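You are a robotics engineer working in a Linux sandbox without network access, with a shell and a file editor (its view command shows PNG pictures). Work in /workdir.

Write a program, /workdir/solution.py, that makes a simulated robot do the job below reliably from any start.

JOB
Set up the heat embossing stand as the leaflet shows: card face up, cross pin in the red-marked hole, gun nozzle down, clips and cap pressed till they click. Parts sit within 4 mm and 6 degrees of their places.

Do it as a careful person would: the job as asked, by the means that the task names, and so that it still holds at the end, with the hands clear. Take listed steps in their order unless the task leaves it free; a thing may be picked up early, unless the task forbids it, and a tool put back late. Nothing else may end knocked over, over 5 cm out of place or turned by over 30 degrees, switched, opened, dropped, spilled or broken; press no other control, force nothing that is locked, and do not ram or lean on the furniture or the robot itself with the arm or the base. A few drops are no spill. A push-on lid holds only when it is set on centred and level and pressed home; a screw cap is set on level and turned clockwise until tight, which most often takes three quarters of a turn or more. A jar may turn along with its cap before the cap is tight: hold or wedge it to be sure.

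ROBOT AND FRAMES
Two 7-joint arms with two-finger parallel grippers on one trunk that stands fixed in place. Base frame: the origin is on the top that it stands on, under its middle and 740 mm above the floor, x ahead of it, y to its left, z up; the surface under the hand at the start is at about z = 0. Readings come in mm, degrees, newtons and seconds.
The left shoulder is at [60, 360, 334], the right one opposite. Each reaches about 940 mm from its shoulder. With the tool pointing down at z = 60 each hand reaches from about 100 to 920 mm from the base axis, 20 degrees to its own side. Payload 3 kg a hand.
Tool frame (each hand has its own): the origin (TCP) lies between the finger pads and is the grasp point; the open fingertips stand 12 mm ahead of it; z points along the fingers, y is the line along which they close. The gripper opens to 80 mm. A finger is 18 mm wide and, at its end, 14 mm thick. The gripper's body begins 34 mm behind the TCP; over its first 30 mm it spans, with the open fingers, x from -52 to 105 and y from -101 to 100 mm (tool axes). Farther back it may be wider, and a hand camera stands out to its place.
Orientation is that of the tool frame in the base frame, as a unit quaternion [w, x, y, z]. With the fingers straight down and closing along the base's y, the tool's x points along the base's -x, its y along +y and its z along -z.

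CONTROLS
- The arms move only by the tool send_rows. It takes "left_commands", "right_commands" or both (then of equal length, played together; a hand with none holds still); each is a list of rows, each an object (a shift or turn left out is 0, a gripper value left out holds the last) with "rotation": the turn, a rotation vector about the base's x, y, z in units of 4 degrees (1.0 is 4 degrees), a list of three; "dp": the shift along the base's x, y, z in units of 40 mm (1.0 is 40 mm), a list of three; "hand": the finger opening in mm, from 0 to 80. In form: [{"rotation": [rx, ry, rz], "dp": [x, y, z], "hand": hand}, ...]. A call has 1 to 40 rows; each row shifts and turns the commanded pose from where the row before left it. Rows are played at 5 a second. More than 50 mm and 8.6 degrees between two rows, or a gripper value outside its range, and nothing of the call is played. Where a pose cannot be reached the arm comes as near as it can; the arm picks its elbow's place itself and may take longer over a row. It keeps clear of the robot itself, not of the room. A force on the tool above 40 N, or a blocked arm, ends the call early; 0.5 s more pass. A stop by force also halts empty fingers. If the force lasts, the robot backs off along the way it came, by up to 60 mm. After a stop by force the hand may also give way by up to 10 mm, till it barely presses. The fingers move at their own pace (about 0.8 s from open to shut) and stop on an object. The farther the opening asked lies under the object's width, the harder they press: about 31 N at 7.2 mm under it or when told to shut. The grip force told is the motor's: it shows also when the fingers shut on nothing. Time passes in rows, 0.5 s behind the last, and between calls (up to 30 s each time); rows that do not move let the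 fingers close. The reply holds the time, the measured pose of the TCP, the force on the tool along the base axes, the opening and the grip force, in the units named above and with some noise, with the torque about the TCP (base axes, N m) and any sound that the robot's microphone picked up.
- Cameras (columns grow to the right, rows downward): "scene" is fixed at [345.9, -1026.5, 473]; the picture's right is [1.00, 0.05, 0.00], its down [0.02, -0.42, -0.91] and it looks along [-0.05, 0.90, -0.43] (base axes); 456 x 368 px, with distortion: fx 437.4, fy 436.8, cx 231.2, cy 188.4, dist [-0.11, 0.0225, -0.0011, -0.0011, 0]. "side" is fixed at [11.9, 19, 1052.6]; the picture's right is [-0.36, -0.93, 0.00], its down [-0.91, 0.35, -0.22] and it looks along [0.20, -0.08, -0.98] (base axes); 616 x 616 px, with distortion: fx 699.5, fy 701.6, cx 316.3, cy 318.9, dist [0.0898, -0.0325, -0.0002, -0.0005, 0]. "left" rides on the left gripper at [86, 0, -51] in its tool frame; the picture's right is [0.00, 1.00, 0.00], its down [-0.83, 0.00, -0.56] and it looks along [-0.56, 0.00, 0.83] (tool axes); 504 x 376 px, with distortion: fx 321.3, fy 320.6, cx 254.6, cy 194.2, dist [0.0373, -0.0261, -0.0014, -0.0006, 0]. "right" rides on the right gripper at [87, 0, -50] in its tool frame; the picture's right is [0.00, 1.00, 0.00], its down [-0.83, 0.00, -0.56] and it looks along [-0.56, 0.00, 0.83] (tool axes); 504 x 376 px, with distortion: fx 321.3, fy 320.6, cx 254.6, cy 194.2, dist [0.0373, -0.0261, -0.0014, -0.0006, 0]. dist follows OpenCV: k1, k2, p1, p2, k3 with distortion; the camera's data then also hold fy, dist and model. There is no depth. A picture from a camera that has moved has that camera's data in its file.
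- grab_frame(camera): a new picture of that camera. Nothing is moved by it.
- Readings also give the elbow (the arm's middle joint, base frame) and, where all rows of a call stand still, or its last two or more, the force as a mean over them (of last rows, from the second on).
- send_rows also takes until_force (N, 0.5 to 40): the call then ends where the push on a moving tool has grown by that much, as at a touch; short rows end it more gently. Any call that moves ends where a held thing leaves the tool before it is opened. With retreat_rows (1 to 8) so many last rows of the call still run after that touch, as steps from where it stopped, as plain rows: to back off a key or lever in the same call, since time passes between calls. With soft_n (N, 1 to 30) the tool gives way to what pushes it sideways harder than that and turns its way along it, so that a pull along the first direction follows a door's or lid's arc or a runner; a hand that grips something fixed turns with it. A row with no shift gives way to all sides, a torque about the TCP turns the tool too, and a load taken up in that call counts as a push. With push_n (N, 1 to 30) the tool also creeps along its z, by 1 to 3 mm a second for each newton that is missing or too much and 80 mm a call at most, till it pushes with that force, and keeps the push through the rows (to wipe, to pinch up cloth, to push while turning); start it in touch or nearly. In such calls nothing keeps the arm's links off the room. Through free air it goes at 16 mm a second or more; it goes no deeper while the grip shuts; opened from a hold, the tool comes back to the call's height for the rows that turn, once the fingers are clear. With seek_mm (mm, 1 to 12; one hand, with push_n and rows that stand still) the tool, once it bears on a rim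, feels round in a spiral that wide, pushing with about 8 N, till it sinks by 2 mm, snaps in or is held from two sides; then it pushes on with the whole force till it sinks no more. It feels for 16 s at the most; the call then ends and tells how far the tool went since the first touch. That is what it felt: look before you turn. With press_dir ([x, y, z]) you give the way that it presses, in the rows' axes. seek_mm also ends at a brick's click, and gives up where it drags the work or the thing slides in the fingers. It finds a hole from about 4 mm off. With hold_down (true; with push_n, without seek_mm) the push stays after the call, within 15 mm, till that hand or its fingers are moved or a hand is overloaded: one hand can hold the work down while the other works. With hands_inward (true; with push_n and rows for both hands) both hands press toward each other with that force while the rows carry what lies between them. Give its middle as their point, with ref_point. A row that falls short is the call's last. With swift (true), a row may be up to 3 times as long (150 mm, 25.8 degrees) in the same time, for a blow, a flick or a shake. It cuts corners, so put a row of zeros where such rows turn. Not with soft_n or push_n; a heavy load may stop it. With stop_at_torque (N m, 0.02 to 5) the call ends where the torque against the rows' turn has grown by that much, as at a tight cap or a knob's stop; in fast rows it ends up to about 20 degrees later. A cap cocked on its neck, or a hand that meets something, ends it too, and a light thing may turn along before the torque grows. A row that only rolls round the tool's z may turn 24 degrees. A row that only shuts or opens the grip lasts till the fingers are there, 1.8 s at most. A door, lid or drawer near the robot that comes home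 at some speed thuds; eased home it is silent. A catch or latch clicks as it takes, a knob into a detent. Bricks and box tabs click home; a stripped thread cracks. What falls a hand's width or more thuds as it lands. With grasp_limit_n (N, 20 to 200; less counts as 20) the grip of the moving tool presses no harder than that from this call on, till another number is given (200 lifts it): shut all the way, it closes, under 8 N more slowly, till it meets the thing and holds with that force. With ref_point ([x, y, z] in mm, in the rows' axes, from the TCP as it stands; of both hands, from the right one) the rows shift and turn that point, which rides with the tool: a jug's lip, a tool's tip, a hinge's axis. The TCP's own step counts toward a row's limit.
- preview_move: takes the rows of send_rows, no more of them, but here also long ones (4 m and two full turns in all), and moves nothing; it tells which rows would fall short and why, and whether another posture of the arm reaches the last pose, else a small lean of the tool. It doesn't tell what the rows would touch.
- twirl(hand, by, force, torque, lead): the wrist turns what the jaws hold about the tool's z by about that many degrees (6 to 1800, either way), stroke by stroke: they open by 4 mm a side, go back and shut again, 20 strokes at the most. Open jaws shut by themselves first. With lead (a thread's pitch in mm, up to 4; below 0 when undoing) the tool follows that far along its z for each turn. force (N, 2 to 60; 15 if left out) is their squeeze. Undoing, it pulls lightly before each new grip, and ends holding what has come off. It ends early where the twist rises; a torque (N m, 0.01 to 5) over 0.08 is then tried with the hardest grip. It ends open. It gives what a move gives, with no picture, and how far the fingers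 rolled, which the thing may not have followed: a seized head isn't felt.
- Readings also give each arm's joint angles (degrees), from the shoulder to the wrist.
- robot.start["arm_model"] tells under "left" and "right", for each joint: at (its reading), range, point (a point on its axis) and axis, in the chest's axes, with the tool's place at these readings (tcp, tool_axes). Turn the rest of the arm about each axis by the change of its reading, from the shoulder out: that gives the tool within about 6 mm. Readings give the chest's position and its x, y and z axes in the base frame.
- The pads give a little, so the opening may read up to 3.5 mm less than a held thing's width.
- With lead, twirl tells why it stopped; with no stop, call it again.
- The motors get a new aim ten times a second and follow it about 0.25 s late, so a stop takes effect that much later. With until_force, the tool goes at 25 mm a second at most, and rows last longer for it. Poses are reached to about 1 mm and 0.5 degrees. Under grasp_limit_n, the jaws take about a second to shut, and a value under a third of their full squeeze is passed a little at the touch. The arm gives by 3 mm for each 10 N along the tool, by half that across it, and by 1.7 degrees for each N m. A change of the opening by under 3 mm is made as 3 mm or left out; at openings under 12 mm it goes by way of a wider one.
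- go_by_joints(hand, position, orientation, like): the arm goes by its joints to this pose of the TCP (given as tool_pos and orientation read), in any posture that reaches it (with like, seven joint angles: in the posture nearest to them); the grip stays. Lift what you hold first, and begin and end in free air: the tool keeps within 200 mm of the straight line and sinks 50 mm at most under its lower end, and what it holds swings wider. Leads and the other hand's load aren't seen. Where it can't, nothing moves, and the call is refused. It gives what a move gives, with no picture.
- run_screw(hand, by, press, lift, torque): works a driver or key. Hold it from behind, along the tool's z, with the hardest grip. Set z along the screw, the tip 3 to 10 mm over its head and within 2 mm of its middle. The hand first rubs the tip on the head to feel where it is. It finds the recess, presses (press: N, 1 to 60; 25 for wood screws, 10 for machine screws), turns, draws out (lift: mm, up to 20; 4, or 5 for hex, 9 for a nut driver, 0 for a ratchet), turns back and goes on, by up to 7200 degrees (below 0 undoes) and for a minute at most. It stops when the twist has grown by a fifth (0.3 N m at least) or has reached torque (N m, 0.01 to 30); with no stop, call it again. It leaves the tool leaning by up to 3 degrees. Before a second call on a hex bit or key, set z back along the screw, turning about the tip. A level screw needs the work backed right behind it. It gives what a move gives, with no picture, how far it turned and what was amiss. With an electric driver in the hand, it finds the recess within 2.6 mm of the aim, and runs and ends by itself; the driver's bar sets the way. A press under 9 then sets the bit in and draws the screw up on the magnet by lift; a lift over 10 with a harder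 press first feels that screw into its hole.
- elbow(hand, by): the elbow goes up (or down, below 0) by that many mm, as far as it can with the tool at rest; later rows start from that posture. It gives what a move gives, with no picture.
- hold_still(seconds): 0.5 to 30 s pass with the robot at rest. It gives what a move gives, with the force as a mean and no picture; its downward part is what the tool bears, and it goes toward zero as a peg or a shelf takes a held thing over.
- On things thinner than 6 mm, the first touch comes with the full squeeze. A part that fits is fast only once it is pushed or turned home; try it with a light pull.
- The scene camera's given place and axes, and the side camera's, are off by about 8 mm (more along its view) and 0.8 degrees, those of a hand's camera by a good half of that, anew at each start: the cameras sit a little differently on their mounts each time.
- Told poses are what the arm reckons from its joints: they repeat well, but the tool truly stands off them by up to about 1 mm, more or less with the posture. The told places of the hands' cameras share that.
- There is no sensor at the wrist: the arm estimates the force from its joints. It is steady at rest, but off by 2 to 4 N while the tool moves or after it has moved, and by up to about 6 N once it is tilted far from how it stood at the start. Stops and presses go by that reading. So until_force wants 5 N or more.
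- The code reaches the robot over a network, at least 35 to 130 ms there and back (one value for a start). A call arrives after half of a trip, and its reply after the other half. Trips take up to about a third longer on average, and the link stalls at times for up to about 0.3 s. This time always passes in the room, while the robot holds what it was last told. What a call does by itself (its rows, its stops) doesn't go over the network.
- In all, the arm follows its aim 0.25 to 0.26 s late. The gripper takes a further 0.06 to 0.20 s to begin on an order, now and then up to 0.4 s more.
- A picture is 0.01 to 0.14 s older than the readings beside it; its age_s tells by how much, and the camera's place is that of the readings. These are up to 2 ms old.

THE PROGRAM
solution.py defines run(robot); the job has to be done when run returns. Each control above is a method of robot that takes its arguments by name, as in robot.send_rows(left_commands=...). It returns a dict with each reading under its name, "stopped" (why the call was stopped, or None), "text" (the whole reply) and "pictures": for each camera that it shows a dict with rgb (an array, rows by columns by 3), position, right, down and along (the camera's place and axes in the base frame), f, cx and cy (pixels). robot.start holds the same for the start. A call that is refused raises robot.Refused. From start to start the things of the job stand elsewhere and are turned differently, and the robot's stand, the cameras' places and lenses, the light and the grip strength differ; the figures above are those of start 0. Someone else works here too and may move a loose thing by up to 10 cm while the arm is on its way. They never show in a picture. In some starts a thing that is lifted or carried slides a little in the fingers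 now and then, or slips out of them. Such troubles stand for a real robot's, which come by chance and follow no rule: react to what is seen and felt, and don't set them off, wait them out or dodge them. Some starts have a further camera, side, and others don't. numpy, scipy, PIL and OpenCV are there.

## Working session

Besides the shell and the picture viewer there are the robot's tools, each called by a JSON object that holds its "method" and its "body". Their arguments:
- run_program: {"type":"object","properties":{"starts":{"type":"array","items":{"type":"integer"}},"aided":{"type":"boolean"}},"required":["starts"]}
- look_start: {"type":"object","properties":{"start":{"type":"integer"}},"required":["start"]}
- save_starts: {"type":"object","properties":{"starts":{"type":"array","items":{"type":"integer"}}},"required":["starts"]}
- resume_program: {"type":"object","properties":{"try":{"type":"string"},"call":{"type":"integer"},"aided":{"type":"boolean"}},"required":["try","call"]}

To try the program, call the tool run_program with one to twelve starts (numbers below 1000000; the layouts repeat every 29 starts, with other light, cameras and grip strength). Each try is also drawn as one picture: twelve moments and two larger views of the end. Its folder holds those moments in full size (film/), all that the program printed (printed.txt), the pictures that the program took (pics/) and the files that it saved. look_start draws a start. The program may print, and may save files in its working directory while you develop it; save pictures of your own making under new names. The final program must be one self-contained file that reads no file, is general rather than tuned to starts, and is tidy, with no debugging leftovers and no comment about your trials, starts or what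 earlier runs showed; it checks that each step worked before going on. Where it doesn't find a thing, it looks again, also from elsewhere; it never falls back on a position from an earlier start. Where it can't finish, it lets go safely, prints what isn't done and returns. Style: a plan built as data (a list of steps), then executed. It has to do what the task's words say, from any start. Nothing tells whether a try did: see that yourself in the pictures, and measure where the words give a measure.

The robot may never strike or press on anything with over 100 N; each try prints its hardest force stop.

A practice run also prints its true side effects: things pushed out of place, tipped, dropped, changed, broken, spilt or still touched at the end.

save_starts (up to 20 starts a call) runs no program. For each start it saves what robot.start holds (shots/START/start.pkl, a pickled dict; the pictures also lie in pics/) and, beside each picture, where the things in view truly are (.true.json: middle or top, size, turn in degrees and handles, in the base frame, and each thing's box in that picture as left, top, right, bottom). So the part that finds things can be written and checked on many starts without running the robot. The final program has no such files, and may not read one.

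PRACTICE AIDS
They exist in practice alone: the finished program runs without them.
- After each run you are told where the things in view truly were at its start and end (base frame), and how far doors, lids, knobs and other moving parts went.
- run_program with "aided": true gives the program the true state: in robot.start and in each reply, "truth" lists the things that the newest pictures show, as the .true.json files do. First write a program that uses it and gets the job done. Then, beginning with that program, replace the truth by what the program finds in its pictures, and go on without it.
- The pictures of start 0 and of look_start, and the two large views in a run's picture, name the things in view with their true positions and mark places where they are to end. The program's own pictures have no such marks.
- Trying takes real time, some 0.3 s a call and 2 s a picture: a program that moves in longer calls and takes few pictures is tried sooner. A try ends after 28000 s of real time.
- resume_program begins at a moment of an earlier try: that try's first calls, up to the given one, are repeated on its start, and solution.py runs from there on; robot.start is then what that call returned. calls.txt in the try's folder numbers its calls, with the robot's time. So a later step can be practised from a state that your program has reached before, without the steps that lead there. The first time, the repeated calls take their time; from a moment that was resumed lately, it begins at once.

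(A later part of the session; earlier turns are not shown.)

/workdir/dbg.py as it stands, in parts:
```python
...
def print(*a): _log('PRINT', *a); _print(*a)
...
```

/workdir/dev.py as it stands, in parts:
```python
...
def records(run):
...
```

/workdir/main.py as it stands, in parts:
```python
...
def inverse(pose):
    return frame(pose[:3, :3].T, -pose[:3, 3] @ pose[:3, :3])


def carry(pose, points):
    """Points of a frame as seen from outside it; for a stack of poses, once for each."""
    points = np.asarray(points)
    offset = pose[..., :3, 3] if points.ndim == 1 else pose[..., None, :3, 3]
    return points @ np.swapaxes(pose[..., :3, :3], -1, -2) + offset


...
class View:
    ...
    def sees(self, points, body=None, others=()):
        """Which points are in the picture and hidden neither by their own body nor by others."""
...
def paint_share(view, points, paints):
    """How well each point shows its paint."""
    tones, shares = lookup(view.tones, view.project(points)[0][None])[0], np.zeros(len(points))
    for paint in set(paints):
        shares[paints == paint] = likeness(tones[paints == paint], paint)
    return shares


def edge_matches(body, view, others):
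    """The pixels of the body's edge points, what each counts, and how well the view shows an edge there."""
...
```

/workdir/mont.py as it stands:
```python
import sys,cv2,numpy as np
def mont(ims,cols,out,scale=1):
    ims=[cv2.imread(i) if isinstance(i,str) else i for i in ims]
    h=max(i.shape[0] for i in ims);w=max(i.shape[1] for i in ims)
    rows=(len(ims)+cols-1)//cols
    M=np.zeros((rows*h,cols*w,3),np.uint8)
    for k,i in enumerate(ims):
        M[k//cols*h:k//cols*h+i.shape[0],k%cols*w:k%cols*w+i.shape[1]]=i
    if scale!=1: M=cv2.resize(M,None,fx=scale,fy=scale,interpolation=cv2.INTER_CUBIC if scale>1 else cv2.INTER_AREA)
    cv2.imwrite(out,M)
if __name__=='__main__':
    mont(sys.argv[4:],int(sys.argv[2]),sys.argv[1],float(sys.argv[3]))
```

```bash
cd /workdir && python3 ov.py 061_start201 2 1.4 353:gold 446:gold && cat src/c_vision.py
```

```text
# ---------------------------------------------------------------- pictures

PAINTS = {"purple": (94, 78, 98), "wood": (136, 117, 88), "black": (49, 46, 47), "slate": (63, 63, 64),
          "steel": (112, 104, 106), "silver": (123, 120, 124), "white": (150, 144, 141),
          "red": (122, 45, 40), "copper": (135, 78, 60), "orange": (145, 88, 48),
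          "gold": (150, 118, 62), "teal": (60, 112, 117)}
WARM = ("gold", "copper", "red")


def hues(colours):
    """Two opponent hues and the brightness, all as logarithms."""
    red, green, blue = np.moveaxis(np.log(np.asarray(colours, np.float32) + 8), -1, 0)
    return np.stack([red - green, green - blue, (red + green + blue) / 3], -1)


def likeness(tones, paint):
    """How much tones look like a paint, from 0 to 1; the warm paints must also beat their rivals."""
    def match(name):
        tone = hues(PAINTS[name])
        spread = np.float32([0.09 + 0.16 * np.hypot(*tone[:2])] * 2 + [0.45])
        return 1 / (1 + np.square(np.square((tones - tone) / spread).sum(-1) / 2))

    if paint in WARM:
        return match(paint) ** 2 / np.max([match(name) for name in (*WARM, "wood")], 0)
    return match(paint)


def lookup(image, pixels):
    pixels = np.asarray(pixels, np.float32)
    return cv2.remap(image, pixels[..., 0], pixels[..., 1], cv2.INTER_LINEAR, borderMode=cv2.BORDER_REPLICATE)


def light_on_ground(tones, cast, width):
    """How the light would have shifted each tone if it were that of the board or the table, and where it is."""
    purple, wood = hues(PAINTS["purple"]), hues(PAINTS["wood"])
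    on_board, on_table = (distance(tones[..., :2] - cast[:2], paint[:2]) < width for paint in (purple, wood))
    return tones - np.where(on_board[..., None], purple, wood), on_board | on_table


@dataclass(eq=False)
class Mount:
    """How a hand camera truly sits in its nominal frame, its colour cast, and where in that frame it is told to be."""
    pose: np.ndarray = field(default_factory=lambda: np.eye(4))
    cast: np.ndarray = field(default_factory=lambda: np.zeros(3))
    told: np.ndarray = field(default_factory=lambda: np.zeros(3))


class View:
    """One picture of a hand camera."""

    def __init__(self, picture, gap, mount):
        self.image = picture["rgb"].astype(np.float32)
        axes = np.transpose([picture["right"], picture["down"], picture["along"]])
        self.told = frame(Rotation.from_matrix(axes).as_matrix(), picture["position"])
        self.focal = np.array([picture["f"], picture.get("fy", picture["f"])])
        self.centre = np.array([picture["cx"], picture["cy"]])
        self.lens = picture.get("dist", [0] * 5)
        self.gap, self.mount = gap, mount

    @property
    def tool(self):
        return self.told @ shift(-self.mount.told) @ inverse(CAMERA)

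    @property
    def camera(self):
        return self.told @ shift(-self.mount.told) @ self.mount.pose

    @cached_property
    def fingers(self):
        return Body(fingers(self.gap + 3.5), self.tool)

    @property
    def eye(self):
        return self.camera[:3, 3]

    def scale(self, point):
        """Pixels for each mm at a point."""
        return self.focal[0] / max(distance(self.eye, point), 80)

    def project(self, points):
        """The pixels of points, and whether they lie within the picture."""
        x, y, depth = np.moveaxis(carry(inverse(self.camera), points), -1, 0)
        x, y = x / np.maximum(depth, 1), y / np.maximum(depth, 1)
        k1, k2, p1, p2, k3 = self.lens
        square = np.minimum(x * x + y * y, 1.5)
        scale = 1 + square * (k1 + square * (k2 + square * k3))
        pixels = np.stack([x * scale + 2 * p1 * x * y + p2 * (square + 2 * x * x),
                           y * scale + 2 * p2 * x * y + p1 * (square + 2 * y * y)], -1) * self.focal + self.centre
        size = np.array(self.image.shape[1::-1])
        return pixels, (depth > 25) & (square < 1.5) & ((pixels > 3) & (pixels < size - 4)).all(-1)

    def sees(self, points, body=None, others=()):
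        """Which points are in the picture and hidden neither by their own body nor by others."""
        eye = self.eye
        seen = self.project(points)[1]
        if not seen.any():
            return seen
        seen &= ~self.fingers.hides(points, eye, 1.0)
        if body:
            seen &= ~body.hides(points, eye, -0.2)
        shares = np.linspace(0, 1, 25)[:, None]
        lows, highs = (end + shares * (eye - end) for end in (points.min(0), points.max(0)))
        lows, highs = np.minimum(lows[:-1], lows[1:]), np.maximum(highs[:-1], highs[1:])
        for other in others:
            if ((lows < other.middle + other.half) & (highs > other.middle - other.half)).all(1).any():
                seen &= ~other.hides(points, eye, -0.1)
        return seen

    @cached_property
    def tones(self):
        """The hues of the picture, freed of the light that falls on the board and the table."""
        tones = hues(cv2.GaussianBlur(self.image, (0, 0), 0.8))
        light, ground = light_on_ground(tones, self.mount.cast, 0.11)
        cast = np.median(light[ground], 0) if ground.mean() > 0.03 else self.mount.cast
        ground &= tones[..., 2] > cast[2] + hues(PAINTS["purple"])[2] - 0.6
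        small = cv2.resize(np.dstack([light - cast, np.ones(ground.shape)]) * ground[..., None], None,
                           fx=0.125, fy=0.125, interpolation=cv2.INTER_AREA)
        small = cv2.resize(cv2.GaussianBlur(small, (0, 0), 3), ground.shape[::-1])
        return (tones - cast - small[..., :3] / (small[..., 3:] + 0.03)).astype(np.float32)

    def trace(self, points, tangents):
        """Pixels of edge points, their normals there, and pixels moved for each mm that a point moves."""
        pixels = self.project(points)[0]
        normals = unit(self.project(points + 0.1 * tangents)[0] - pixels)[:, ::-1] * [1, -1]
        across = unit(np.cross(tangents, points - self.eye))
        return pixels, normals, across * dot(self.project(points + 0.1 * across)[0] - pixels, normals)[:, None] * 10

    def edges(self, body, others=()):
        """The points and tangents of the body's edges that show here, and what each counts."""
        points, tangents, outer = body.shape.contour(carry(inverse(body.pose), self.eye))
        points, tangents = carry(body.pose, points), tangents @ body.pose[:3, :3].T
        seen = self.sees(points, body, others)
        return points[seen], tangents[seen], np.where(outer, 1, 0.5)[seen]

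    def search(self, pixels, normals, reach):
        """How far along its normal the best edge lies from each pixel, and how clear it is."""
        steps = np.arange(-reach - 2, reach + 2.01, 0.5)
        line = pixels[:, None] + steps[:, None] * normals[:, None]
        along = normals[:, None, ::-1] * [1, -1]
        profile = sum(lookup(self.image, line + side * along) for side in (-1.2, 0, 1.2)) / 3
        window = (profile[:, 2:] + profile[:, 1:-1] + profile[:, :-2]) / 3
        contrast, steps = distance(window[:, 4:], window[:, :-4]), steps[4:-4]
        peaks = (contrast[:, 1:-1] >= contrast[:, 2:]) & (contrast[:, 1:-1] >= contrast[:, :-2])
        clearness = contrast[:, 1:-1] / np.sqrt(profile[:, 4:-4].mean(-1) + 10)
        index = np.argmax(peaks * np.tanh(clearness / 3) * np.exp(-np.square(steps / reach)), 1)
        rows = np.arange(len(index))
        before, peak, after = (contrast[rows, index + k] for k in range(3))
        vertex = np.clip((before - after) / np.minimum(before - 2 * peak + after, -1e-6), -1, 1) / 4
        return steps[index] + vertex, peaks[rows, index] * np.clip((clearness[rows, index] - 0.5) / 1.5, 0, 1)


# ---------------------------------------------------------------- fitting edges

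MODEL_ERROR = 0.35


def levers(points, slopes, pivot):
    """Pixels that edge points move for each mm of shift and each degree of turn about a pivot."""
    return np.c_[slopes, np.radians(np.cross(points - pivot, slopes))]


def solve(rows, offsets, weights, prior, done, scale):
    """The robust least-squares step; prior holds the inverse spreads, done the way gone so far."""
    step = np.zeros(rows.shape[1])
    stiffness = prior.T @ prior
    for widen in (3, 2, 1.4, 1, 1):
        weighted = rows.T * weights / (1 + np.square((offsets - rows @ step) / (scale * widen)))
        step = np.linalg.solve(weighted @ rows + stiffness, weighted @ offsets - stiffness @ done)
    return step


def fit(body, views, spread, others=(), reach=6, axes=np.eye(3), pivot=None):
    """Move a body onto the edges in the views; spread says how far it may shift and turn."""
    pivot = body.middle if pivot is None else pivot
    prior = np.kron(np.eye(2), axes.T) * (2 / np.array(spread, float))[:, None]
    done = np.zeros(6)
    for span in (reach, reach, reach / 2, 0.7, 0.3):
        columns = []
        for view in views:
            points, tangents, counts = view.edges(body, others)
            if len(points):
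                scale = view.scale(body.middle)
                spots, normals, slopes = view.trace(points, tangents)
                offsets, clear = view.search(spots, normals, round(1.6 + span * scale))
                noise = np.hypot(0.95, MODEL_ERROR * scale)
                columns.append((levers(points, slopes, pivot) / noise, offsets / noise, clear * counts))
        if not columns:
            break
        step = solve(*map(np.concatenate, zip(*columns)), prior, done, 0.5 + span / 5)
        body = body.moved(shift(step[:3]) @ turn(step[3:], pivot))
        pivot, done = pivot + step[:3], done + step
    return body


def paint_share(view, points, paints):
    """How well each point shows its paint."""
    tones, shares = lookup(view.tones, view.project(points)[0][None])[0], np.zeros(len(points))
    for paint in set(paints):
        shares[paints == paint] = likeness(tones[paints == paint], paint)
    return shares


def edge_matches(body, view, others):
    """The pixels of the body's edge points, what each counts, and how well the view shows an edge there."""
    points, tangents, counts = view.edges(body, others)
    pixels, normals, _ = view.trace(points, tangents)
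    if not len(points):
        return pixels, counts, counts
    noise = 1.2 * np.hypot(0.95, MODEL_ERROR * view.scale(body.middle))
    offsets, clear = view.search(pixels, normals, round(noise + 1))
    return pixels, counts, clear * np.exp(-np.square(offsets / noise))


def agreement(body, views, others=(), doubt=4):
    """How well the views bear out the body's edges and paints, from 0 to 1; doubt is a count of unmatched points."""
    edges = expected = 0
    shares, shown = np.zeros((2, len(body.points)))
    skin, paints = body.points, body.shape.skin[1]
    for view in views:
        _, counts, matches = edge_matches(body, view, others)
        edges, expected = edges + counts @ matches, expected + counts.sum()
        seen = view.sees(skin, body, others) & (paints != "")
        if seen.any():
            shares[seen] += paint_share(view, skin[seen], paints[seen])
            shown += seen
    worst = min((shares[paints == paint].sum() + 1.5) / (shown[paints == paint].sum() + 5) for paint in set(paints))
    return edges / (expected + doubt) * min(1, worst / 0.3) ** 0.5


# ---------------------------------------------------------------- calibrating the hand cameras

def find_cast(views):
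    """Measure a camera's colour cast on the board and the table in its views."""
    mount, tones = views[0].mount, hues(np.vstack([cv2.blur(view.image, (3, 3))[::4, ::4] for view in views]))
    for width in (0.2, 0.15, 0.11):
        light, ground = light_on_ground(tones, mount.cast, width)
        if ground.any():
            mount.cast = np.median(light[ground], 0)


def pad_edges(gap):
    """Edges of the dark finger pads in the tool frame: points, tangents, and directions into the pad."""
    run = np.linspace(0, 1, 8)[:, None]
    found = []
    for side in (1, -1):
        corner = (PAD_CORNER + gap / 2 * Y) * [1, side, 1]
        found += [(corner - (1 + 6 * run) * side * Y, side * Y, -Z), (corner - (1 + 8 * run) * Z, Z, -side * Y)]
    return [np.vstack([np.broadcast_to(edge[k], (8, 3)) for edge in found]) for k in range(3)]


def finger_view(views):
    """A view in which the fingers stay and their changing background is averaged away."""
    view = copy(views[0])
    view.image = np.median([each.image for each in views], 0).astype(np.float32)
    return view


def find_fingers(view):
    """Shift the camera's mount till the pads lie where the picture shows them."""
    points, _, inward = pad_edges(view.gap)
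    brightness = np.log(cv2.GaussianBlur(view.image.mean(-1), (0, 0), 1.2) + 10)
    for step, count in ((1, 20), (0.25, 6)):
        shifts = step * np.array(list(itertools.product(range(-count, count + 1), repeat=3)))
        score = 0
        for point, into in zip(points, inward):
            spots = carry(view.tool, point + step * into * [[-1], [1]])[:, None] - shifts @ view.camera[:3, :3].T
            outside, inside = (lookup(brightness, pixels.reshape(-1, 2 * count + 1, 2))
                               for pixels in view.project(spots)[0])
            score = score + np.minimum(outside - inside, 0.8).ravel()
        view.mount.pose = view.mount.pose @ shift(shifts[np.argmax(score)])


def calibrate(base, views):
    """Fit the base and the mounts of the cameras together; the finger pads anchor each mount."""
    mounts = list({view.mount: None for view in views})
    pads = [finger_view([view for view in views if view.mount is mount]) for mount in mounts]
    prior = np.diag([0.01, 0.01, 0.01, 50, 50, 0.01] + ([0.1] * 3 + [2] * 3) * len(mounts))
    done = np.zeros(len(prior))
    for pixels in (10, 7, 5, 3, 2, 2):
        columns = []
        for view in views + pads:
            if view in pads:
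                points, tangents, _ = pad_edges(view.gap)
                points, tangents, counts = carry(view.tool, points), tangents @ view.tool[:3, :3].T, 20
            else:
                points, tangents, counts = view.edges(base)
            if len(points):
                spots, normals, slopes = view.trace(points, tangents)
                offsets, clear = view.search(spots, normals, min(pixels, 3) if view in pads else pixels)
                rows = np.zeros((len(points), len(mounts) + 1, 6))
                rows[:, 0] = levers(points, slopes, base.middle) * (view not in pads)
                rows[:, 1 + mounts.index(view.mount)] = -levers(points, slopes, view.eye) @ np.kron(
                    np.eye(2), view.camera[:3, :3])
                columns.append((rows.reshape(len(points), -1), offsets, clear * counts))
        step = solve(*map(np.concatenate, zip(*columns)), prior, done, 0.2 + pixels / 6)
        done += step
        base = base.moved(shift(step[:3]) @ turn(step[3:6], base.middle))
        for mount, change in zip(mounts, step[6:].reshape(-1, 6)):
            mount.pose = mount.pose @ shift(change[:3]) @ turn(change[3:])
    return base
```

View /workdir/v/s.png

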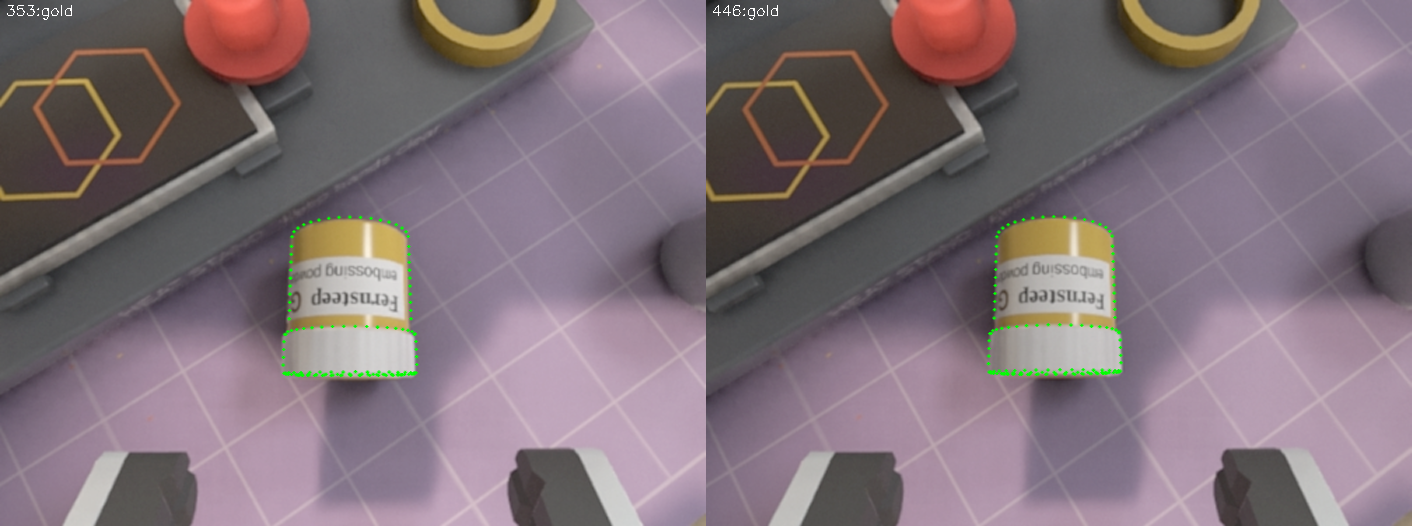

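```bash
cd /workdir && cat dev.py | head -60; grep -n "pot\|POT" src/b_shapes.py src/d_finding.py src/g_planning.py; sed -n 1,140p src/a_geometry.py | grep -n "def \|class "; grep -n "def skin" -A32 src/a_geometry.py
```

```text
import sys,glob,json,pickle,os,time,types
import numpy as np, cv2
from mont import mont
def source(): return ''.join(open(f).read() for f in sorted(glob.glob('/workdir/src/*.py')))
open('/workdir/main.py','w').write(source())
from main import *
import main
CAMT=frame(np.array([[0,1,0],[-0.826,0,-0.564],[-0.564,0,0.826]]).T,[86.5,0,-50.5])
def loadpic(f):
    j=json.load(open(f[:-4]+'.json')); j['rgb']=cv2.imread(f)[:,:,::-1].copy(); return j
def survey(run):
    s=int(run.split('start')[1]); st=pickle.load(open(f'shots/{s%29}/start.pkl','rb')); out={}
    for h in SIDES:
        q=st[h+'_orientation']; tool=frame(Rotation.from_quat(q[1:]+q[:1]).as_matrix(),st[h+'_tool_pos']); m=Mount()
        out[h]=[]
        for f in sorted(glob.glob(f'runs/{run}/pics/*_{h}.png'),key=lambda f:int(os.path.basename(f).split('_')[0]))[1:]:
            j=loadpic(f); out[h].append(View(j,st[h+'_finger_gap'],m))
    f=glob.glob(f'runs/{run}/**/truth.json',recursive=True)
    if f: return out,json.load(open(f[0]))
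    T={}
    for f in glob.glob(f'shots/{s%29 if s>39 else s}/pics/*.true.json'):
        j=json.load(open(f)); j=j if isinstance(j,list) else [v for v in j.values() if isinstance(v,list)][0]
        for t in j:
            if 'centre' in t: T[t['name'],tuple(t['centre'])]=t
    return {h:out[h][:6] for h in out},list(T.values())
def draw(view,bodies,others=(),size=450,extra=None,pad=15):
    P=[view.edges(b,others)[0] for b in bodies]+([extra] if extra is not None else []); P=np.vstack(P)
    if len(P)<3: return None
    uv=view.project(P)[0]; H,W=view.image.shape[:2]
    lo=np.maximum(uv.min(0)-pad,0).astype(int); hi=np.minimum(uv.max(0)+pad,[W,H]).astype(int); S=size/max(hi-lo)
    im=(255*(view.image[lo[1]:hi[1],lo[0]:hi[0],::-1]/255.)**.7).astype(np.uint8); im=cv2.resize(im,None,fx=S,fy=S,interpolation=cv2.INTER_CUBIC)
    for q in uv: cv2.circle(im,tuple(((q-lo+.5)*S*4-2).astype(int)),4,(0,255,0),-1,cv2.LINE_AA,2)
    return im
np.set_printoptions(precision=2,suppress=True,linewidth=200)
def calibrated(run):
    V,T=survey(run); b=[x for x in T if x['name']=='stand base'][0]['centre']
    for h in V: find_cast(V[h][:4]); find_fingers(finger_view(V[h]))
    allv=V['left']+V['right']; return V,allv,T,calibrate(Body(BASE,shift([b[0],b[1],9])),allv)
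def dims(make,par,cases,reach=(3,2,2),spread=(3,3,3,.01,.01,3)):
    "make(par)->Shape; cases: list of (pose,views,others). fits par"
    from scipy.optimize import least_squares
    par=dict(par); keys=list(par); cases=[list(c) for c in cases]
    for pix in reach:
        sh=make(par); A=[];B=[]; res=[]
        alt=[make({**par,k:par[k]+1e-3}) for k in keys]
        for a in alt: a.step=sh.step
        H=np.eye(len(keys))*1e-2; gsum=np.zeros(len(keys))
        for c in cases:
            body=fit(Body(sh,c[0]),c[1],spread,c[2],pix); c[0]=body.pose; rows=[];O=[];W=[]
            for v in c[1]:
                e=carry(inverse(body.pose),v.eye); P0,T0,out=sh.contour(e); P=carry(body.pose,P0); ok=v.sees(P,body,c[2])
                if ok.sum()<2: continue
                alts=[a.contour(e)[0] for a in alt]
                if any(len(x)!=len(P0) for x in alts): continue
                uv,n,g=v.trace(P[ok],T0[ok]@body.pose[:3,:3].T); o,cl=v.search(uv,n,pix)
                J=np.array([dot((x-P0)[ok]@body.pose[:3,:3].T,g)/1e-3 for x in alts]).T
                rows.append(np.c_[J,levers(P[ok],g,body.middle)]);O.append(o);W.append(cl/(1+(o/.5)**2))
            if not rows: continue
            R=np.vstack(rows);O=np.concatenate(O);W=np.concatenate(W); n=len(keys); res.append(O[W>.1])
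            M=R.T*W@R+np.diag([0]*n+list(4/np.array(spread)**2)); g=R.T*W@O; K=M[:n,n:]@np.linalg.inv(M[n:,n:])
src/b_shapes.py:25:POTS = {powder: Shape([tube(32, 0, 27, powder, bevel=1.2, edges="foot side"),
src/b_shapes.py:94:    Its spare grips get it out of tight spots. In the stand it may have play and sag.
src/b_shapes.py:145:    **{powder + " pot": Kind(
src/b_shapes.py:146:        POTS[powder], (0, 88), across(34, on_axis(31), both_ways(*range(0, 85, 6))),
src/g_planning.py:73:    spots = carry(np.reshape(tools, (-1, 4, 4)), points).reshape(-1, 3)
src/g_planning.py:75:    gaps = np.full(len(spots), reach, float)
src/g_planning.py:77:        close = body.close(spots, reach)
src/g_planning.py:79:            gaps[close] = np.minimum(gaps[close], body.gap(spots[close]))
src/g_planning.py:134:    """Ways to set a part down on the two emptiest spots of the board."""
src/g_planning.py:136:    spots = carry(scene.board.pose, patch(np.arange(low[0] + 50, high[0] - 40, 15),
src/g_planning.py:139:    space = np.min([body.gap(spots + 8 * Z) for body in things], 0).clip(0, 130)
src/g_planning.py:140:    space += 0.25 * np.minimum(spots[:, 0], 330) - 0.05 * np.abs(spots[:, 1])
src/g_planning.py:143:        spot = spots[np.argmax(space)]
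src/g_planning.py:144:        space[distance(spots, spot) < 150] = -np.inf
src/g_planning.py:147:                pose = shift(spot) @ turn(yaw * Z) @ turn(lean * Y) @ shift(-part.kind.shape.middle)
src/g_planning.py:155:    """The next grip that brings a part toward its place, by way of free spots if need be; None if there is none."""
src/g_planning.py:168:        spots = {spot: leaving(spot) for spot in free_places(scene, part)}
src/g_planning.py:169:        last = {spot: joint(there, end).min() + REGRIP for spot, there in spots.items()}
src/g_planning.py:170:        for spot, there in spots.items():
src/g_planning.py:171:            rest = min([last[spot]] + [joint(there, spots[other]).min() + REGRIP + last[other] for other in spots])
src/g_planning.py:172:            options.append((joint(start, there) + rest, there, spot))
20:class Trouble(Exception):
26:def unit(vectors):
30:def dot(a, b):
34:def frame(rotation, position):
40:def shift(vector):
44:def turn(vector, about=(0, 0, 0)):
50:def inverse(pose):
54:def carry(pose, points):
61:def turn_between(start, end):
65:def angle(a, b):
69:def swing(a, b):
74:def distance(a, b):
78:def patch(x, y, z):
82:def near(a, b, length, degrees):
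89:class Prism:
101:    def middle(self):
105:    def half(self):
110:    def outline(self, share, step, bore=False):
131:    def corners(self):
134:    def skin(self, step):
134:    def skin(self, step):
135-        """Points all over the surface."""
136-        shares = np.linspace(0, 1, int(2 * self.half[2] / step) + 2)
137-        points = [self.outline(share, step)[0] for share in shares]
138-        inner = self.bore / 2 / self.half[0]
139-        count = int((1 - inner) * min(self.half[:2]) / step) + 1
140-        for share, scale in itertools.product((0, 1), (np.arange(count) + 0.5) / count):
141-            scale = inner + (1 - inner) * scale
142-            rim = self.outline(share, step / scale)[0]
143-            points.append(self.middle + (rim - self.middle) * [scale, scale, 1])
144-        return np.vstack(points)
145-
146-    def contour(self, eye, step):
147-        """Points and tangents of the edges that may show, and whether each is an outline."""
148-        found = []
149-        for name, share, up in (("top", 1, Z), ("foot", 0, -Z)):
150-            for bore in {False, self.bore > 0} if name in self.edges else ():
151-                points, normals = self.outline(share, step, bore)
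152-                tangents, rays = np.cross(normals, up), eye - points
153-                outer = (dot(normals, rays) > 0) != (rays @ up > 0)
154-                if self.bevel and not bore:
155-                    bulge = unit(np.cross(tangents, rays))
156-                    bulge *= np.sign(dot(bulge, normals + up))[:, None]
157-                    bulge = np.where(outer[:, None], bulge, unit(normals + up))
158-                    points = points + self.bevel * (bulge - normals - up)
159-                keep = outer | (self.bevel < 1.2) | bore
160-                found.append((points[keep], tangents[keep], outer[keep]))
161-        if "side" in self.edges:
162-            height = 2 * self.half[2]
163-            count = int(height / step) + 1
164-            shares = 0.5 + ((np.arange(count)[:, None] + 0.5) / count - 0.5) * (0.9 - 2 * self.bevel / height)
165-            axis = np.array([*self.at, self.heights[0]]) + shares * height * Z
166-            eye = eye - [*self.at, self.heights[0]]
--
257:    def skin(self):
258-        """Points on the surface and the paint at each."""
259-        skins = [(prism.skin(2 * self.step), prism.paint) for prism in self.prisms]
260-        return (np.vstack([points for points, _ in skins]),
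261-                np.concatenate([[paint or ""] * len(points) for points, paint in skins]))
262-
263-    def contour(self, eye):
264-        found = [edge for prism in self.prisms for edge in prism.contour(eye, self.step)]
265-        return [np.concatenate(column) for column in zip(*found, *self.marks)]
266-
267-    def hides(self, points, eye, grow):
268-        return np.any([prism.hides(points, eye, grow) for prism in self.prisms], 0)
269-
270-    def gap(self, points):
271-        return np.min([prism.gap(points) for prism in self.prisms], 0)
272-
273-
274-@dataclass(eq=False)
275-class Body:
276-    """A shape at a pose."""
277-    shape: Shape
278-    pose: np.ndarray
279-
280-    @cached_property
281-    def middle(self):
282-        return carry(self.pose, self.shape.middle)
283-
284-    @cached_property
285-    def half(self):
286-        """How far the body may reach from its middle along each axis."""
287-        return np.abs(self.pose[:3, :3]) @ np.ptp(self.shape.bounds, axis=0) / 2
288-
289-    @cached_property
```

```bash
cd /workdir && cat > t1.py <<'E'
from dev import *
rec,view=records('061_start201')
for n in (353,446,318):
    r=[r for r in rec if r['n']==n][-1]; B=r['bodies']; v=view(r['view']); b=B['gold pot']; o=[x for k,x in B.items() if k!='gold pot']
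    px,c,m=edge_matches(b,v,o); print(n,'edges',c@m/(c.sum()+4),c.sum())
    skin,paints=b.points,b.shape.skin[1]; seen=v.sees(skin,b,o)&(paints!='')
    sh=paint_share(v,skin[seen],paints[seen])
    for p in set(paints): print('  ',p,(paints[seen]==p).sum(),sh[paints[seen]==p].sum())
    print(np.c_[carry(inverse(b.pose),skin[seen]),sh][paints[seen]=='gold'].round(2))
E
python3 t1.py
```

```text
353 edges 0.44727105148410834 117.0
   white 90 68.16150096058846
   gold 127 6.567942648660392
[[ -2.78  15.76  -0.     0.  ]
 [ -8.    13.86  -0.     0.  ]
 [-12.26  10.28  -0.     0.  ]
 [-15.04   5.47   0.     0.01]
 [-16.    -0.     0.     0.  ]
 [-15.04  -5.47  -0.     0.  ]
 [-12.26 -10.28   0.     0.  ]
 [ -8.   -13.86   0.     0.  ]
 [ -2.78 -15.76   0.     0.01]
 [ -2.78  15.76   5.4    0.01]
 [ -8.    13.86   5.4    0.99]
 [-12.26  10.28   5.4    0.73]
 [-15.04   5.47   5.4    0.45]
 [-16.     0.     5.4    0.57]
 [-15.04  -5.47   5.4    0.55]
 [-12.26 -10.28   5.4    0.82]
 [ -8.   -13.86   5.4    0.85]
 [ -2.78 -15.76   5.4    0.02]
 [ -2.78  15.76  10.8    0.01]
 [ -8.    13.86  10.8    0.08]
 [-12.26  10.28  10.8    0.01]
 [-15.04   5.47  10.8    0.01]
 [-16.     0.    10.8    0.01]
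 [-15.04  -5.47  10.8    0.01]
 [-12.26 -10.28  10.8    0.01]
 [ -8.   -13.86  10.8    0.01]
 [ -2.78 -15.76  10.8    0.01]
 [ -2.78  15.76  16.2    0.01]
 [ -8.    13.86  16.2    0.04]
 [-12.26  10.28  16.2    0.01]
 [-15.04   5.47  16.2    0.01]
 [-16.     0.    16.2    0.01]
 [-15.04  -5.47  16.2    0.01]
 [-12.26 -10.28  16.2    0.01]
 [ -8.   -13.86  16.2    0.01]
 [ -2.78 -15.76  16.2    0.01]
 [ -2.78  15.76  21.6    0.01]
 [ -8.    13.86  21.6    0.02]
 [-12.26  10.28  21.6    0.01]
 [-15.04   5.47  21.6    0.01]
 [-16.     0.    21.6    0.01]
 [-15.04  -5.47  21.6    0.01]
 [-12.26 -10.28  21.6    0.01]
 [ -8.   -13.86  21.6    0.01]
 [ -2.78 -15.76  21.6    0.01]
 [ -2.78  15.76  27.     0.01]
 [ -8.    13.86  27.     0.1 ]
 [-12.26  10.28  27.     0.37]
 [-15.04   5.47  27.     0.04]
 [-16.     0.    27.     0.1 ]
 [-15.04  -5.47  27.     0.05]
 [-12.26 -10.28  27.     0.05]
 [ -8.   -13.86  27.     0.02]
 [ -2.78 -15.76  27.     0.01]
 [-10.79   7.84  27.     0.01]
 [-13.04   2.77  27.     0.01]
 [-13.04  -2.77  27.     0.01]
 [-10.79  -7.84  27.     0.01]
 [  4.14  12.74  37.     0.01]
 [ -1.4   13.33  37.     0.01]
 [ -6.7   11.6   37.     0.01]
 [-10.84   7.88  37.     0.01]
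 [-13.11   2.79  37.     0.01]
 [-13.11  -2.79  37.     0.01]
 [-10.84  -7.88  37.     0.01]
 [ -6.7  -11.6   37.     0.01]
 [ -1.4  -13.33  37.     0.01]
 [  4.14 -12.74  37.     0.01]
 [ 13.4    0.    37.6    0.01]
 [ 12.24   5.45  37.6    0.01]
 [  8.97   9.96  37.6    0.01]
 [  4.14  12.74  37.6    0.01]
 [ -1.4   13.33  37.6    0.01]
 [ -6.7   11.6   37.6    0.01]
 [-10.84   7.88  37.6    0.01]
 [-13.11   2.79  37.6    0.01]
 [-13.11  -2.79  37.6    0.01]
 [-10.84  -7.88  37.6    0.01]
 [ -6.7  -11.6   37.6    0.01]
 [ -1.4  -13.33  37.6    0.01]
 [  4.14 -12.74  37.6    0.01]
 [  8.97  -9.96  37.6    0.01]
 [ 12.24  -5.45  37.6    0.01]
 [ -2.07   6.37  37.     0.01]
 [ -5.42   3.94  37.     0.01]
 [ -6.7    0.    37.     0.01]
 [ -5.42  -3.94  37.     0.01]
 [ -2.07  -6.37  37.     0.01]
 [  0.    11.17  37.     0.01]
 [ -5.58   9.67  37.     0.01]
 [ -9.67   5.58  37.     0.01]
 [-11.17   0.    37.     0.01]
 [ -9.67  -5.58  37.     0.01]
 [ -5.58  -9.67  37.     0.01]
 [  0.   -11.17  37.     0.01]
 [  2.23   0.    37.6    0.01]
 [  1.81   1.31  37.6    0.01]
 [  0.69   2.12  37.6    0.01]
 [ -0.69   2.12  37.6    0.01]
 [ -1.81   1.31  37.6    0.01]
 [ -2.23   0.    37.6    0.01]
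 [ -1.81  -1.31  37.6    0.01]
 [ -0.69  -2.12  37.6    0.01]
 [  0.69  -2.12  37.6    0.01]
 [  1.81  -1.31  37.6    0.01]
 [  6.7    0.    37.6    0.01]
 [  5.42   3.94  37.6    0.01]
 [  2.07   6.37  37.6    0.01]
 [ -2.07   6.37  37.6    0.01]
 [ -5.42   3.94  37.6    0.01]
 [ -6.7    0.    37.6    0.01]
 [ -5.42  -3.94  37.6    0.01]
 [ -2.07  -6.37  37.6    0.01]
 [  2.07  -6.37  37.6    0.01]
 [  5.42  -3.94  37.6    0.01]
 [ 11.17   0.    37.6    0.01]
 [  9.67   5.58  37.6    0.01]
 [  5.58   9.67  37.6    0.01]
 [  0.    11.17  37.6    0.01]
 [ -5.58   9.67  37.6    0.01]
 [ -9.67   5.58  37.6    0.01]
 [-11.17   0.    37.6    0.01]
 [ -9.67  -5.58  37.6    0.01]
 [ -5.58  -9.67  37.6    0.01]
 [  0.   -11.17  37.6    0.01]
 [  5.58  -9.67  37.6    0.01]
 [  9.67  -5.58  37.6    0.01]]
446 edges 0.7121196650361753 117.0
   white 62 38.58885692246258
   gold 120 5.373399370582774
[[ -2.78  15.76  -0.     0.01]
 [ -8.    13.86   0.     0.  ]
 [-12.26  10.28  -0.     0.  ]
 [-15.04   5.47  -0.     0.01]
 [-16.     0.     0.     0.01]
 [-15.04  -5.47   0.     0.01]
 [-12.26 -10.28   0.     0.  ]
 [ -8.   -13.86   0.     0.  ]
 [ -2.78 -15.76  -0.     0.  ]
 [ -2.78  15.76   5.4    0.05]
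 [ -8.    13.86   5.4    0.96]
 [-12.26  10.28   5.4    0.72]
 [-15.04   5.47   5.4    0.01]
 [-16.     0.     5.4    0.56]
 [-15.04  -5.47   5.4    0.55]
 [-12.26 -10.28   5.4    0.87]
 [ -8.   -13.86   5.4    0.76]
 [ -2.78 -15.76   5.4    0.01]
 [ -2.78  15.76  10.8    0.02]
 [ -8.    13.86  10.8    0.01]
 [-12.26  10.28  10.8    0.01]
 [-15.04   5.47  10.8    0.01]
 [-16.     0.    10.8    0.01]
 [-15.04  -5.47  10.8    0.01]
 [-12.26 -10.28  10.8    0.01]
 [ -8.   -13.86  10.8    0.01]
 [ -2.78 -15.76  10.8    0.01]
 [ -2.78  15.76  16.2    0.02]
 [ -8.    13.86  16.2    0.01]
 [-12.26  10.28  16.2    0.01]
 [-15.04   5.47  16.2    0.01]
 [-16.     0.    16.2    0.01]
 [-15.04  -5.47  16.2    0.01]
 [-12.26 -10.28  16.2    0.01]
 [ -8.   -13.86  16.2    0.01]
 [ -2.78 -15.76  16.2    0.01]
 [ -2.78  15.76  21.6    0.02]
 [ -8.    13.86  21.6    0.01]
 [-12.26  10.28  21.6    0.01]
 [-15.04   5.47  21.6    0.01]
 [-16.    -0.    21.6    0.01]
 [-15.04  -5.47  21.6    0.01]
 [-12.26 -10.28  21.6    0.01]
 [ -8.   -13.86  21.6    0.01]
 [ -2.78 -15.76  21.6    0.01]
 [ -2.78  15.76  27.     0.01]
 [ -8.    13.86  27.     0.03]
 [-12.26  10.28  27.     0.03]
 [-15.04   5.47  27.     0.01]
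 [-16.     0.    27.     0.03]
 [-15.04  -5.47  27.     0.03]
 [-12.26 -10.28  27.     0.01]
 [ -8.   -13.86  27.     0.01]
 [ -2.78 -15.76  27.     0.01]
 [-10.79   7.84  27.     0.01]
 [-13.04   2.77  27.     0.01]
 [-13.04  -2.77  27.     0.01]
 [ -1.4   13.33  37.     0.01]
 [ -6.7   11.6   37.     0.01]
 [-10.84   7.88  37.     0.01]
 [-13.11   2.79  37.     0.01]
 [-13.11  -2.79  37.     0.01]
 [-10.84  -7.88  37.     0.01]
 [ -6.7  -11.6   37.     0.01]
 [ -1.4  -13.33  37.     0.01]
 [ 13.4    0.    37.6    0.01]
 [ 12.24   5.45  37.6    0.01]
 [  8.97   9.96  37.6    0.01]
 [  4.14  12.74  37.6    0.01]
 [ -1.4   13.33  37.6    0.01]
 [ -6.7   11.6   37.6    0.01]
 [-10.84   7.88  37.6    0.01]
 [-13.11   2.79  37.6    0.01]
 [-13.11  -2.79  37.6    0.01]
 [-10.84  -7.88  37.6    0.01]
 [ -6.7  -11.6   37.6    0.01]
 [ -1.4  -13.33  37.6    0.01]
 [  4.14 -12.74  37.6    0.01]
 [  8.97  -9.96  37.6    0.01]
 [ 12.24  -5.45  37.6    0.01]
 [ -5.42   3.94  37.     0.01]
 [ -6.7    0.    37.     0.01]
 [ -5.42  -3.94  37.     0.01]
 [ -5.58   9.67  37.     0.01]
 [ -9.67   5.58  37.     0.01]
 [-11.17   0.    37.     0.01]
 [ -9.67  -5.58  37.     0.01]
 [ -5.58  -9.67  37.     0.01]
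 [  2.23   0.    37.6    0.01]
 [  1.81   1.31  37.6    0.01]
 [  0.69   2.12  37.6    0.01]
 [ -0.69   2.12  37.6    0.01]
 [ -1.81   1.31  37.6    0.01]
 [ -2.23   0.    37.6    0.01]
 [ -1.81  -1.31  37.6    0.01]
 [ -0.69  -2.12  37.6    0.01]
 [  0.69  -2.12  37.6    0.01]
 [  1.81  -1.31  37.6    0.01]
 [  6.7    0.    37.6    0.01]
 [  5.42   3.94  37.6    0.01]
 [  2.07   6.37  37.6    0.01]
 [ -2.07   6.37  37.6    0.01]
 [ -5.42   3.94  37.6    0.01]
 [ -6.7    0.    37.6    0.01]
 [ -5.42  -3.94  37.6    0.01]
 [ -2.07  -6.37  37.6    0.01]
 [  2.07  -6.37  37.6    0.01]
 [  5.42  -3.94  37.6    0.01]
 [ 11.17   0.    37.6    0.01]
 [  9.67   5.58  37.6    0.01]
 [  5.58   9.67  37.6    0.01]
 [  0.    11.17  37.6    0.01]
 [ -5.58   9.67  37.6    0.01]
 [ -9.67   5.58  37.6    0.01]
 [-11.17   0.    37.6    0.01]
 [ -9.67  -5.58  37.6    0.01]
 [ -5.58  -9.67  37.6    0.01]
 [  0.   -11.17  37.6    0.01]
 [  5.58  -9.67  37.6    0.01]
 [  9.67  -5.58  37.6    0.01]]
318 edges 0.8284776623580019 117.0
   white 88 33.94562800298445
   gold 110 45.9727526618517
[[ -2.78  15.76   0.     0.98]
 [ -8.    13.86   0.     0.01]
 [-12.26  10.28   0.     0.  ]
 [-15.04   5.47   0.     0.  ]
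 [-16.    -0.     0.     0.02]
 [-15.04  -5.47  -0.     0.02]
 [-12.26 -10.28  -0.     0.  ]
 [ -8.   -13.86  -0.     0.  ]
 [ -2.78 -15.76  -0.     0.02]
 [  2.78 -15.76  -0.     0.5 ]
 [ -2.78  15.76   5.4    0.87]
 [ -8.    13.86   5.4    0.99]
 [-12.26  10.28   5.4    0.59]
 [-15.04   5.47   5.4    0.34]
 [-16.    -0.     5.4    0.28]
 [-15.04  -5.47   5.4    0.48]
 [-12.26 -10.28   5.4    0.46]
 [ -8.   -13.86   5.4    0.17]
 [ -2.78 -15.76   5.4    0.8 ]
 [  2.78 -15.76   5.4    0.47]
 [ -2.78  15.76  10.8    0.01]
 [ -8.    13.86  10.8    0.01]
 [-12.26  10.28  10.8    0.01]
 [-15.04   5.47  10.8    0.01]
 [-16.    -0.    10.8    0.01]
 [-15.04  -5.47  10.8    0.01]
 [-12.26 -10.28  10.8    0.01]
 [ -8.   -13.86  10.8    0.12]
 [ -2.78 -15.76  10.8    0.98]
 [  2.78 -15.76  10.8    0.3 ]
 [ -2.78  15.76  16.2    0.01]
 [ -8.    13.86  16.2    0.01]
 [-12.26  10.28  16.2    0.01]
 [-15.04   5.47  16.2    0.01]
 [-16.     0.    16.2    0.01]
 [-15.04  -5.47  16.2    0.01]
 [-12.26 -10.28  16.2    0.01]
 [ -8.   -13.86  16.2    0.2 ]
 [ -2.78 -15.76  16.2    0.87]
 [  2.78 -15.76  16.2    0.31]
 [ -2.78  15.76  21.6    0.29]
 [ -8.    13.86  21.6    0.01]
 [-12.26  10.28  21.6    0.01]
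 [-15.04   5.47  21.6    0.07]
 [-16.    -0.    21.6    0.11]
 [-15.04  -5.47  21.6    0.07]
 [-12.26 -10.28  21.6    0.17]
 [ -8.   -13.86  21.6    0.15]
 [ -2.78 -15.76  21.6    0.99]
 [  2.78 -15.76  21.6    0.25]
 [-12.26  10.28  27.     0.01]
 [-15.04   5.47  27.     0.01]
 [-16.     0.    27.     0.02]
 [-15.04  -5.47  27.     0.01]
 [-12.26 -10.28  27.     0.02]
 [ -8.   -13.86  27.     0.02]
 [ -6.7   11.6   37.     0.01]
 [-10.84   7.88  37.     0.01]
 [-13.11   2.79  37.     0.01]
 [-13.11  -2.79  37.     0.01]
 [-10.84  -7.88  37.     0.01]
 [ -6.7  -11.6   37.     0.01]
 [ -1.4  -13.33  37.     0.01]
 [ 13.4    0.    37.6    0.24]
 [ 12.24   5.45  37.6    0.3 ]
 [  8.97   9.96  37.6    0.35]
 [  4.14  12.74  37.6    0.46]
 [ -1.4   13.33  37.6    0.12]
 [ -6.7   11.6   37.6    0.05]
 [-10.84   7.88  37.6    0.16]
 [-13.11   2.79  37.6    0.1 ]
 [-13.11  -2.79  37.6    0.1 ]
 [-10.84  -7.88  37.6    0.06]
 [ -6.7  -11.6   37.6    0.02]
 [ -1.4  -13.33  37.6    0.01]
 [  4.14 -12.74  37.6    0.01]
 [  8.97  -9.96  37.6    0.1 ]
 [ 12.24  -5.45  37.6    0.25]
 [  2.23   0.    37.6    0.99]
 [  1.81   1.31  37.6    0.98]
 [  0.69   2.12  37.6    0.99]
 [ -0.69   2.12  37.6    0.99]
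 [ -1.81   1.31  37.6    0.99]
 [ -2.23   0.    37.6    0.99]
 [ -1.81  -1.31  37.6    0.99]
 [ -0.69  -2.12  37.6    0.99]
 [  0.69  -2.12  37.6    0.99]
 [  1.81  -1.31  37.6    0.99]
 [  6.7   -0.    37.6    0.98]
 [  5.42   3.94  37.6    0.98]
 [  2.07   6.37  37.6    0.99]
 [ -2.07   6.37  37.6    0.98]
 [ -5.42   3.94  37.6    0.97]
 [ -6.7    0.    37.6    0.99]
 [ -5.42  -3.94  37.6    1.  ]
 [ -2.07  -6.37  37.6    0.99]
 [  2.07  -6.37  37.6    1.  ]
 [  5.42  -3.94  37.6    0.99]
 [ 11.17   0.    37.6    0.93]
 [  9.67   5.58  37.6    0.95]
 [  5.58   9.67  37.6    0.97]
 [  0.    11.17  37.6    0.98]
 [ -5.58   9.67  37.6    0.97]
 [ -9.67   5.58  37.6    1.  ]
 [-11.17  -0.    37.6    1.  ]
 [ -9.67  -5.58  37.6    1.  ]
 [ -5.58  -9.67  37.6    1.  ]
 [ -0.   -11.17  37.6    1.  ]
 [  5.58  -9.67  37.6    0.99]
 [  9.67  -5.58  37.6    0.96]]
```

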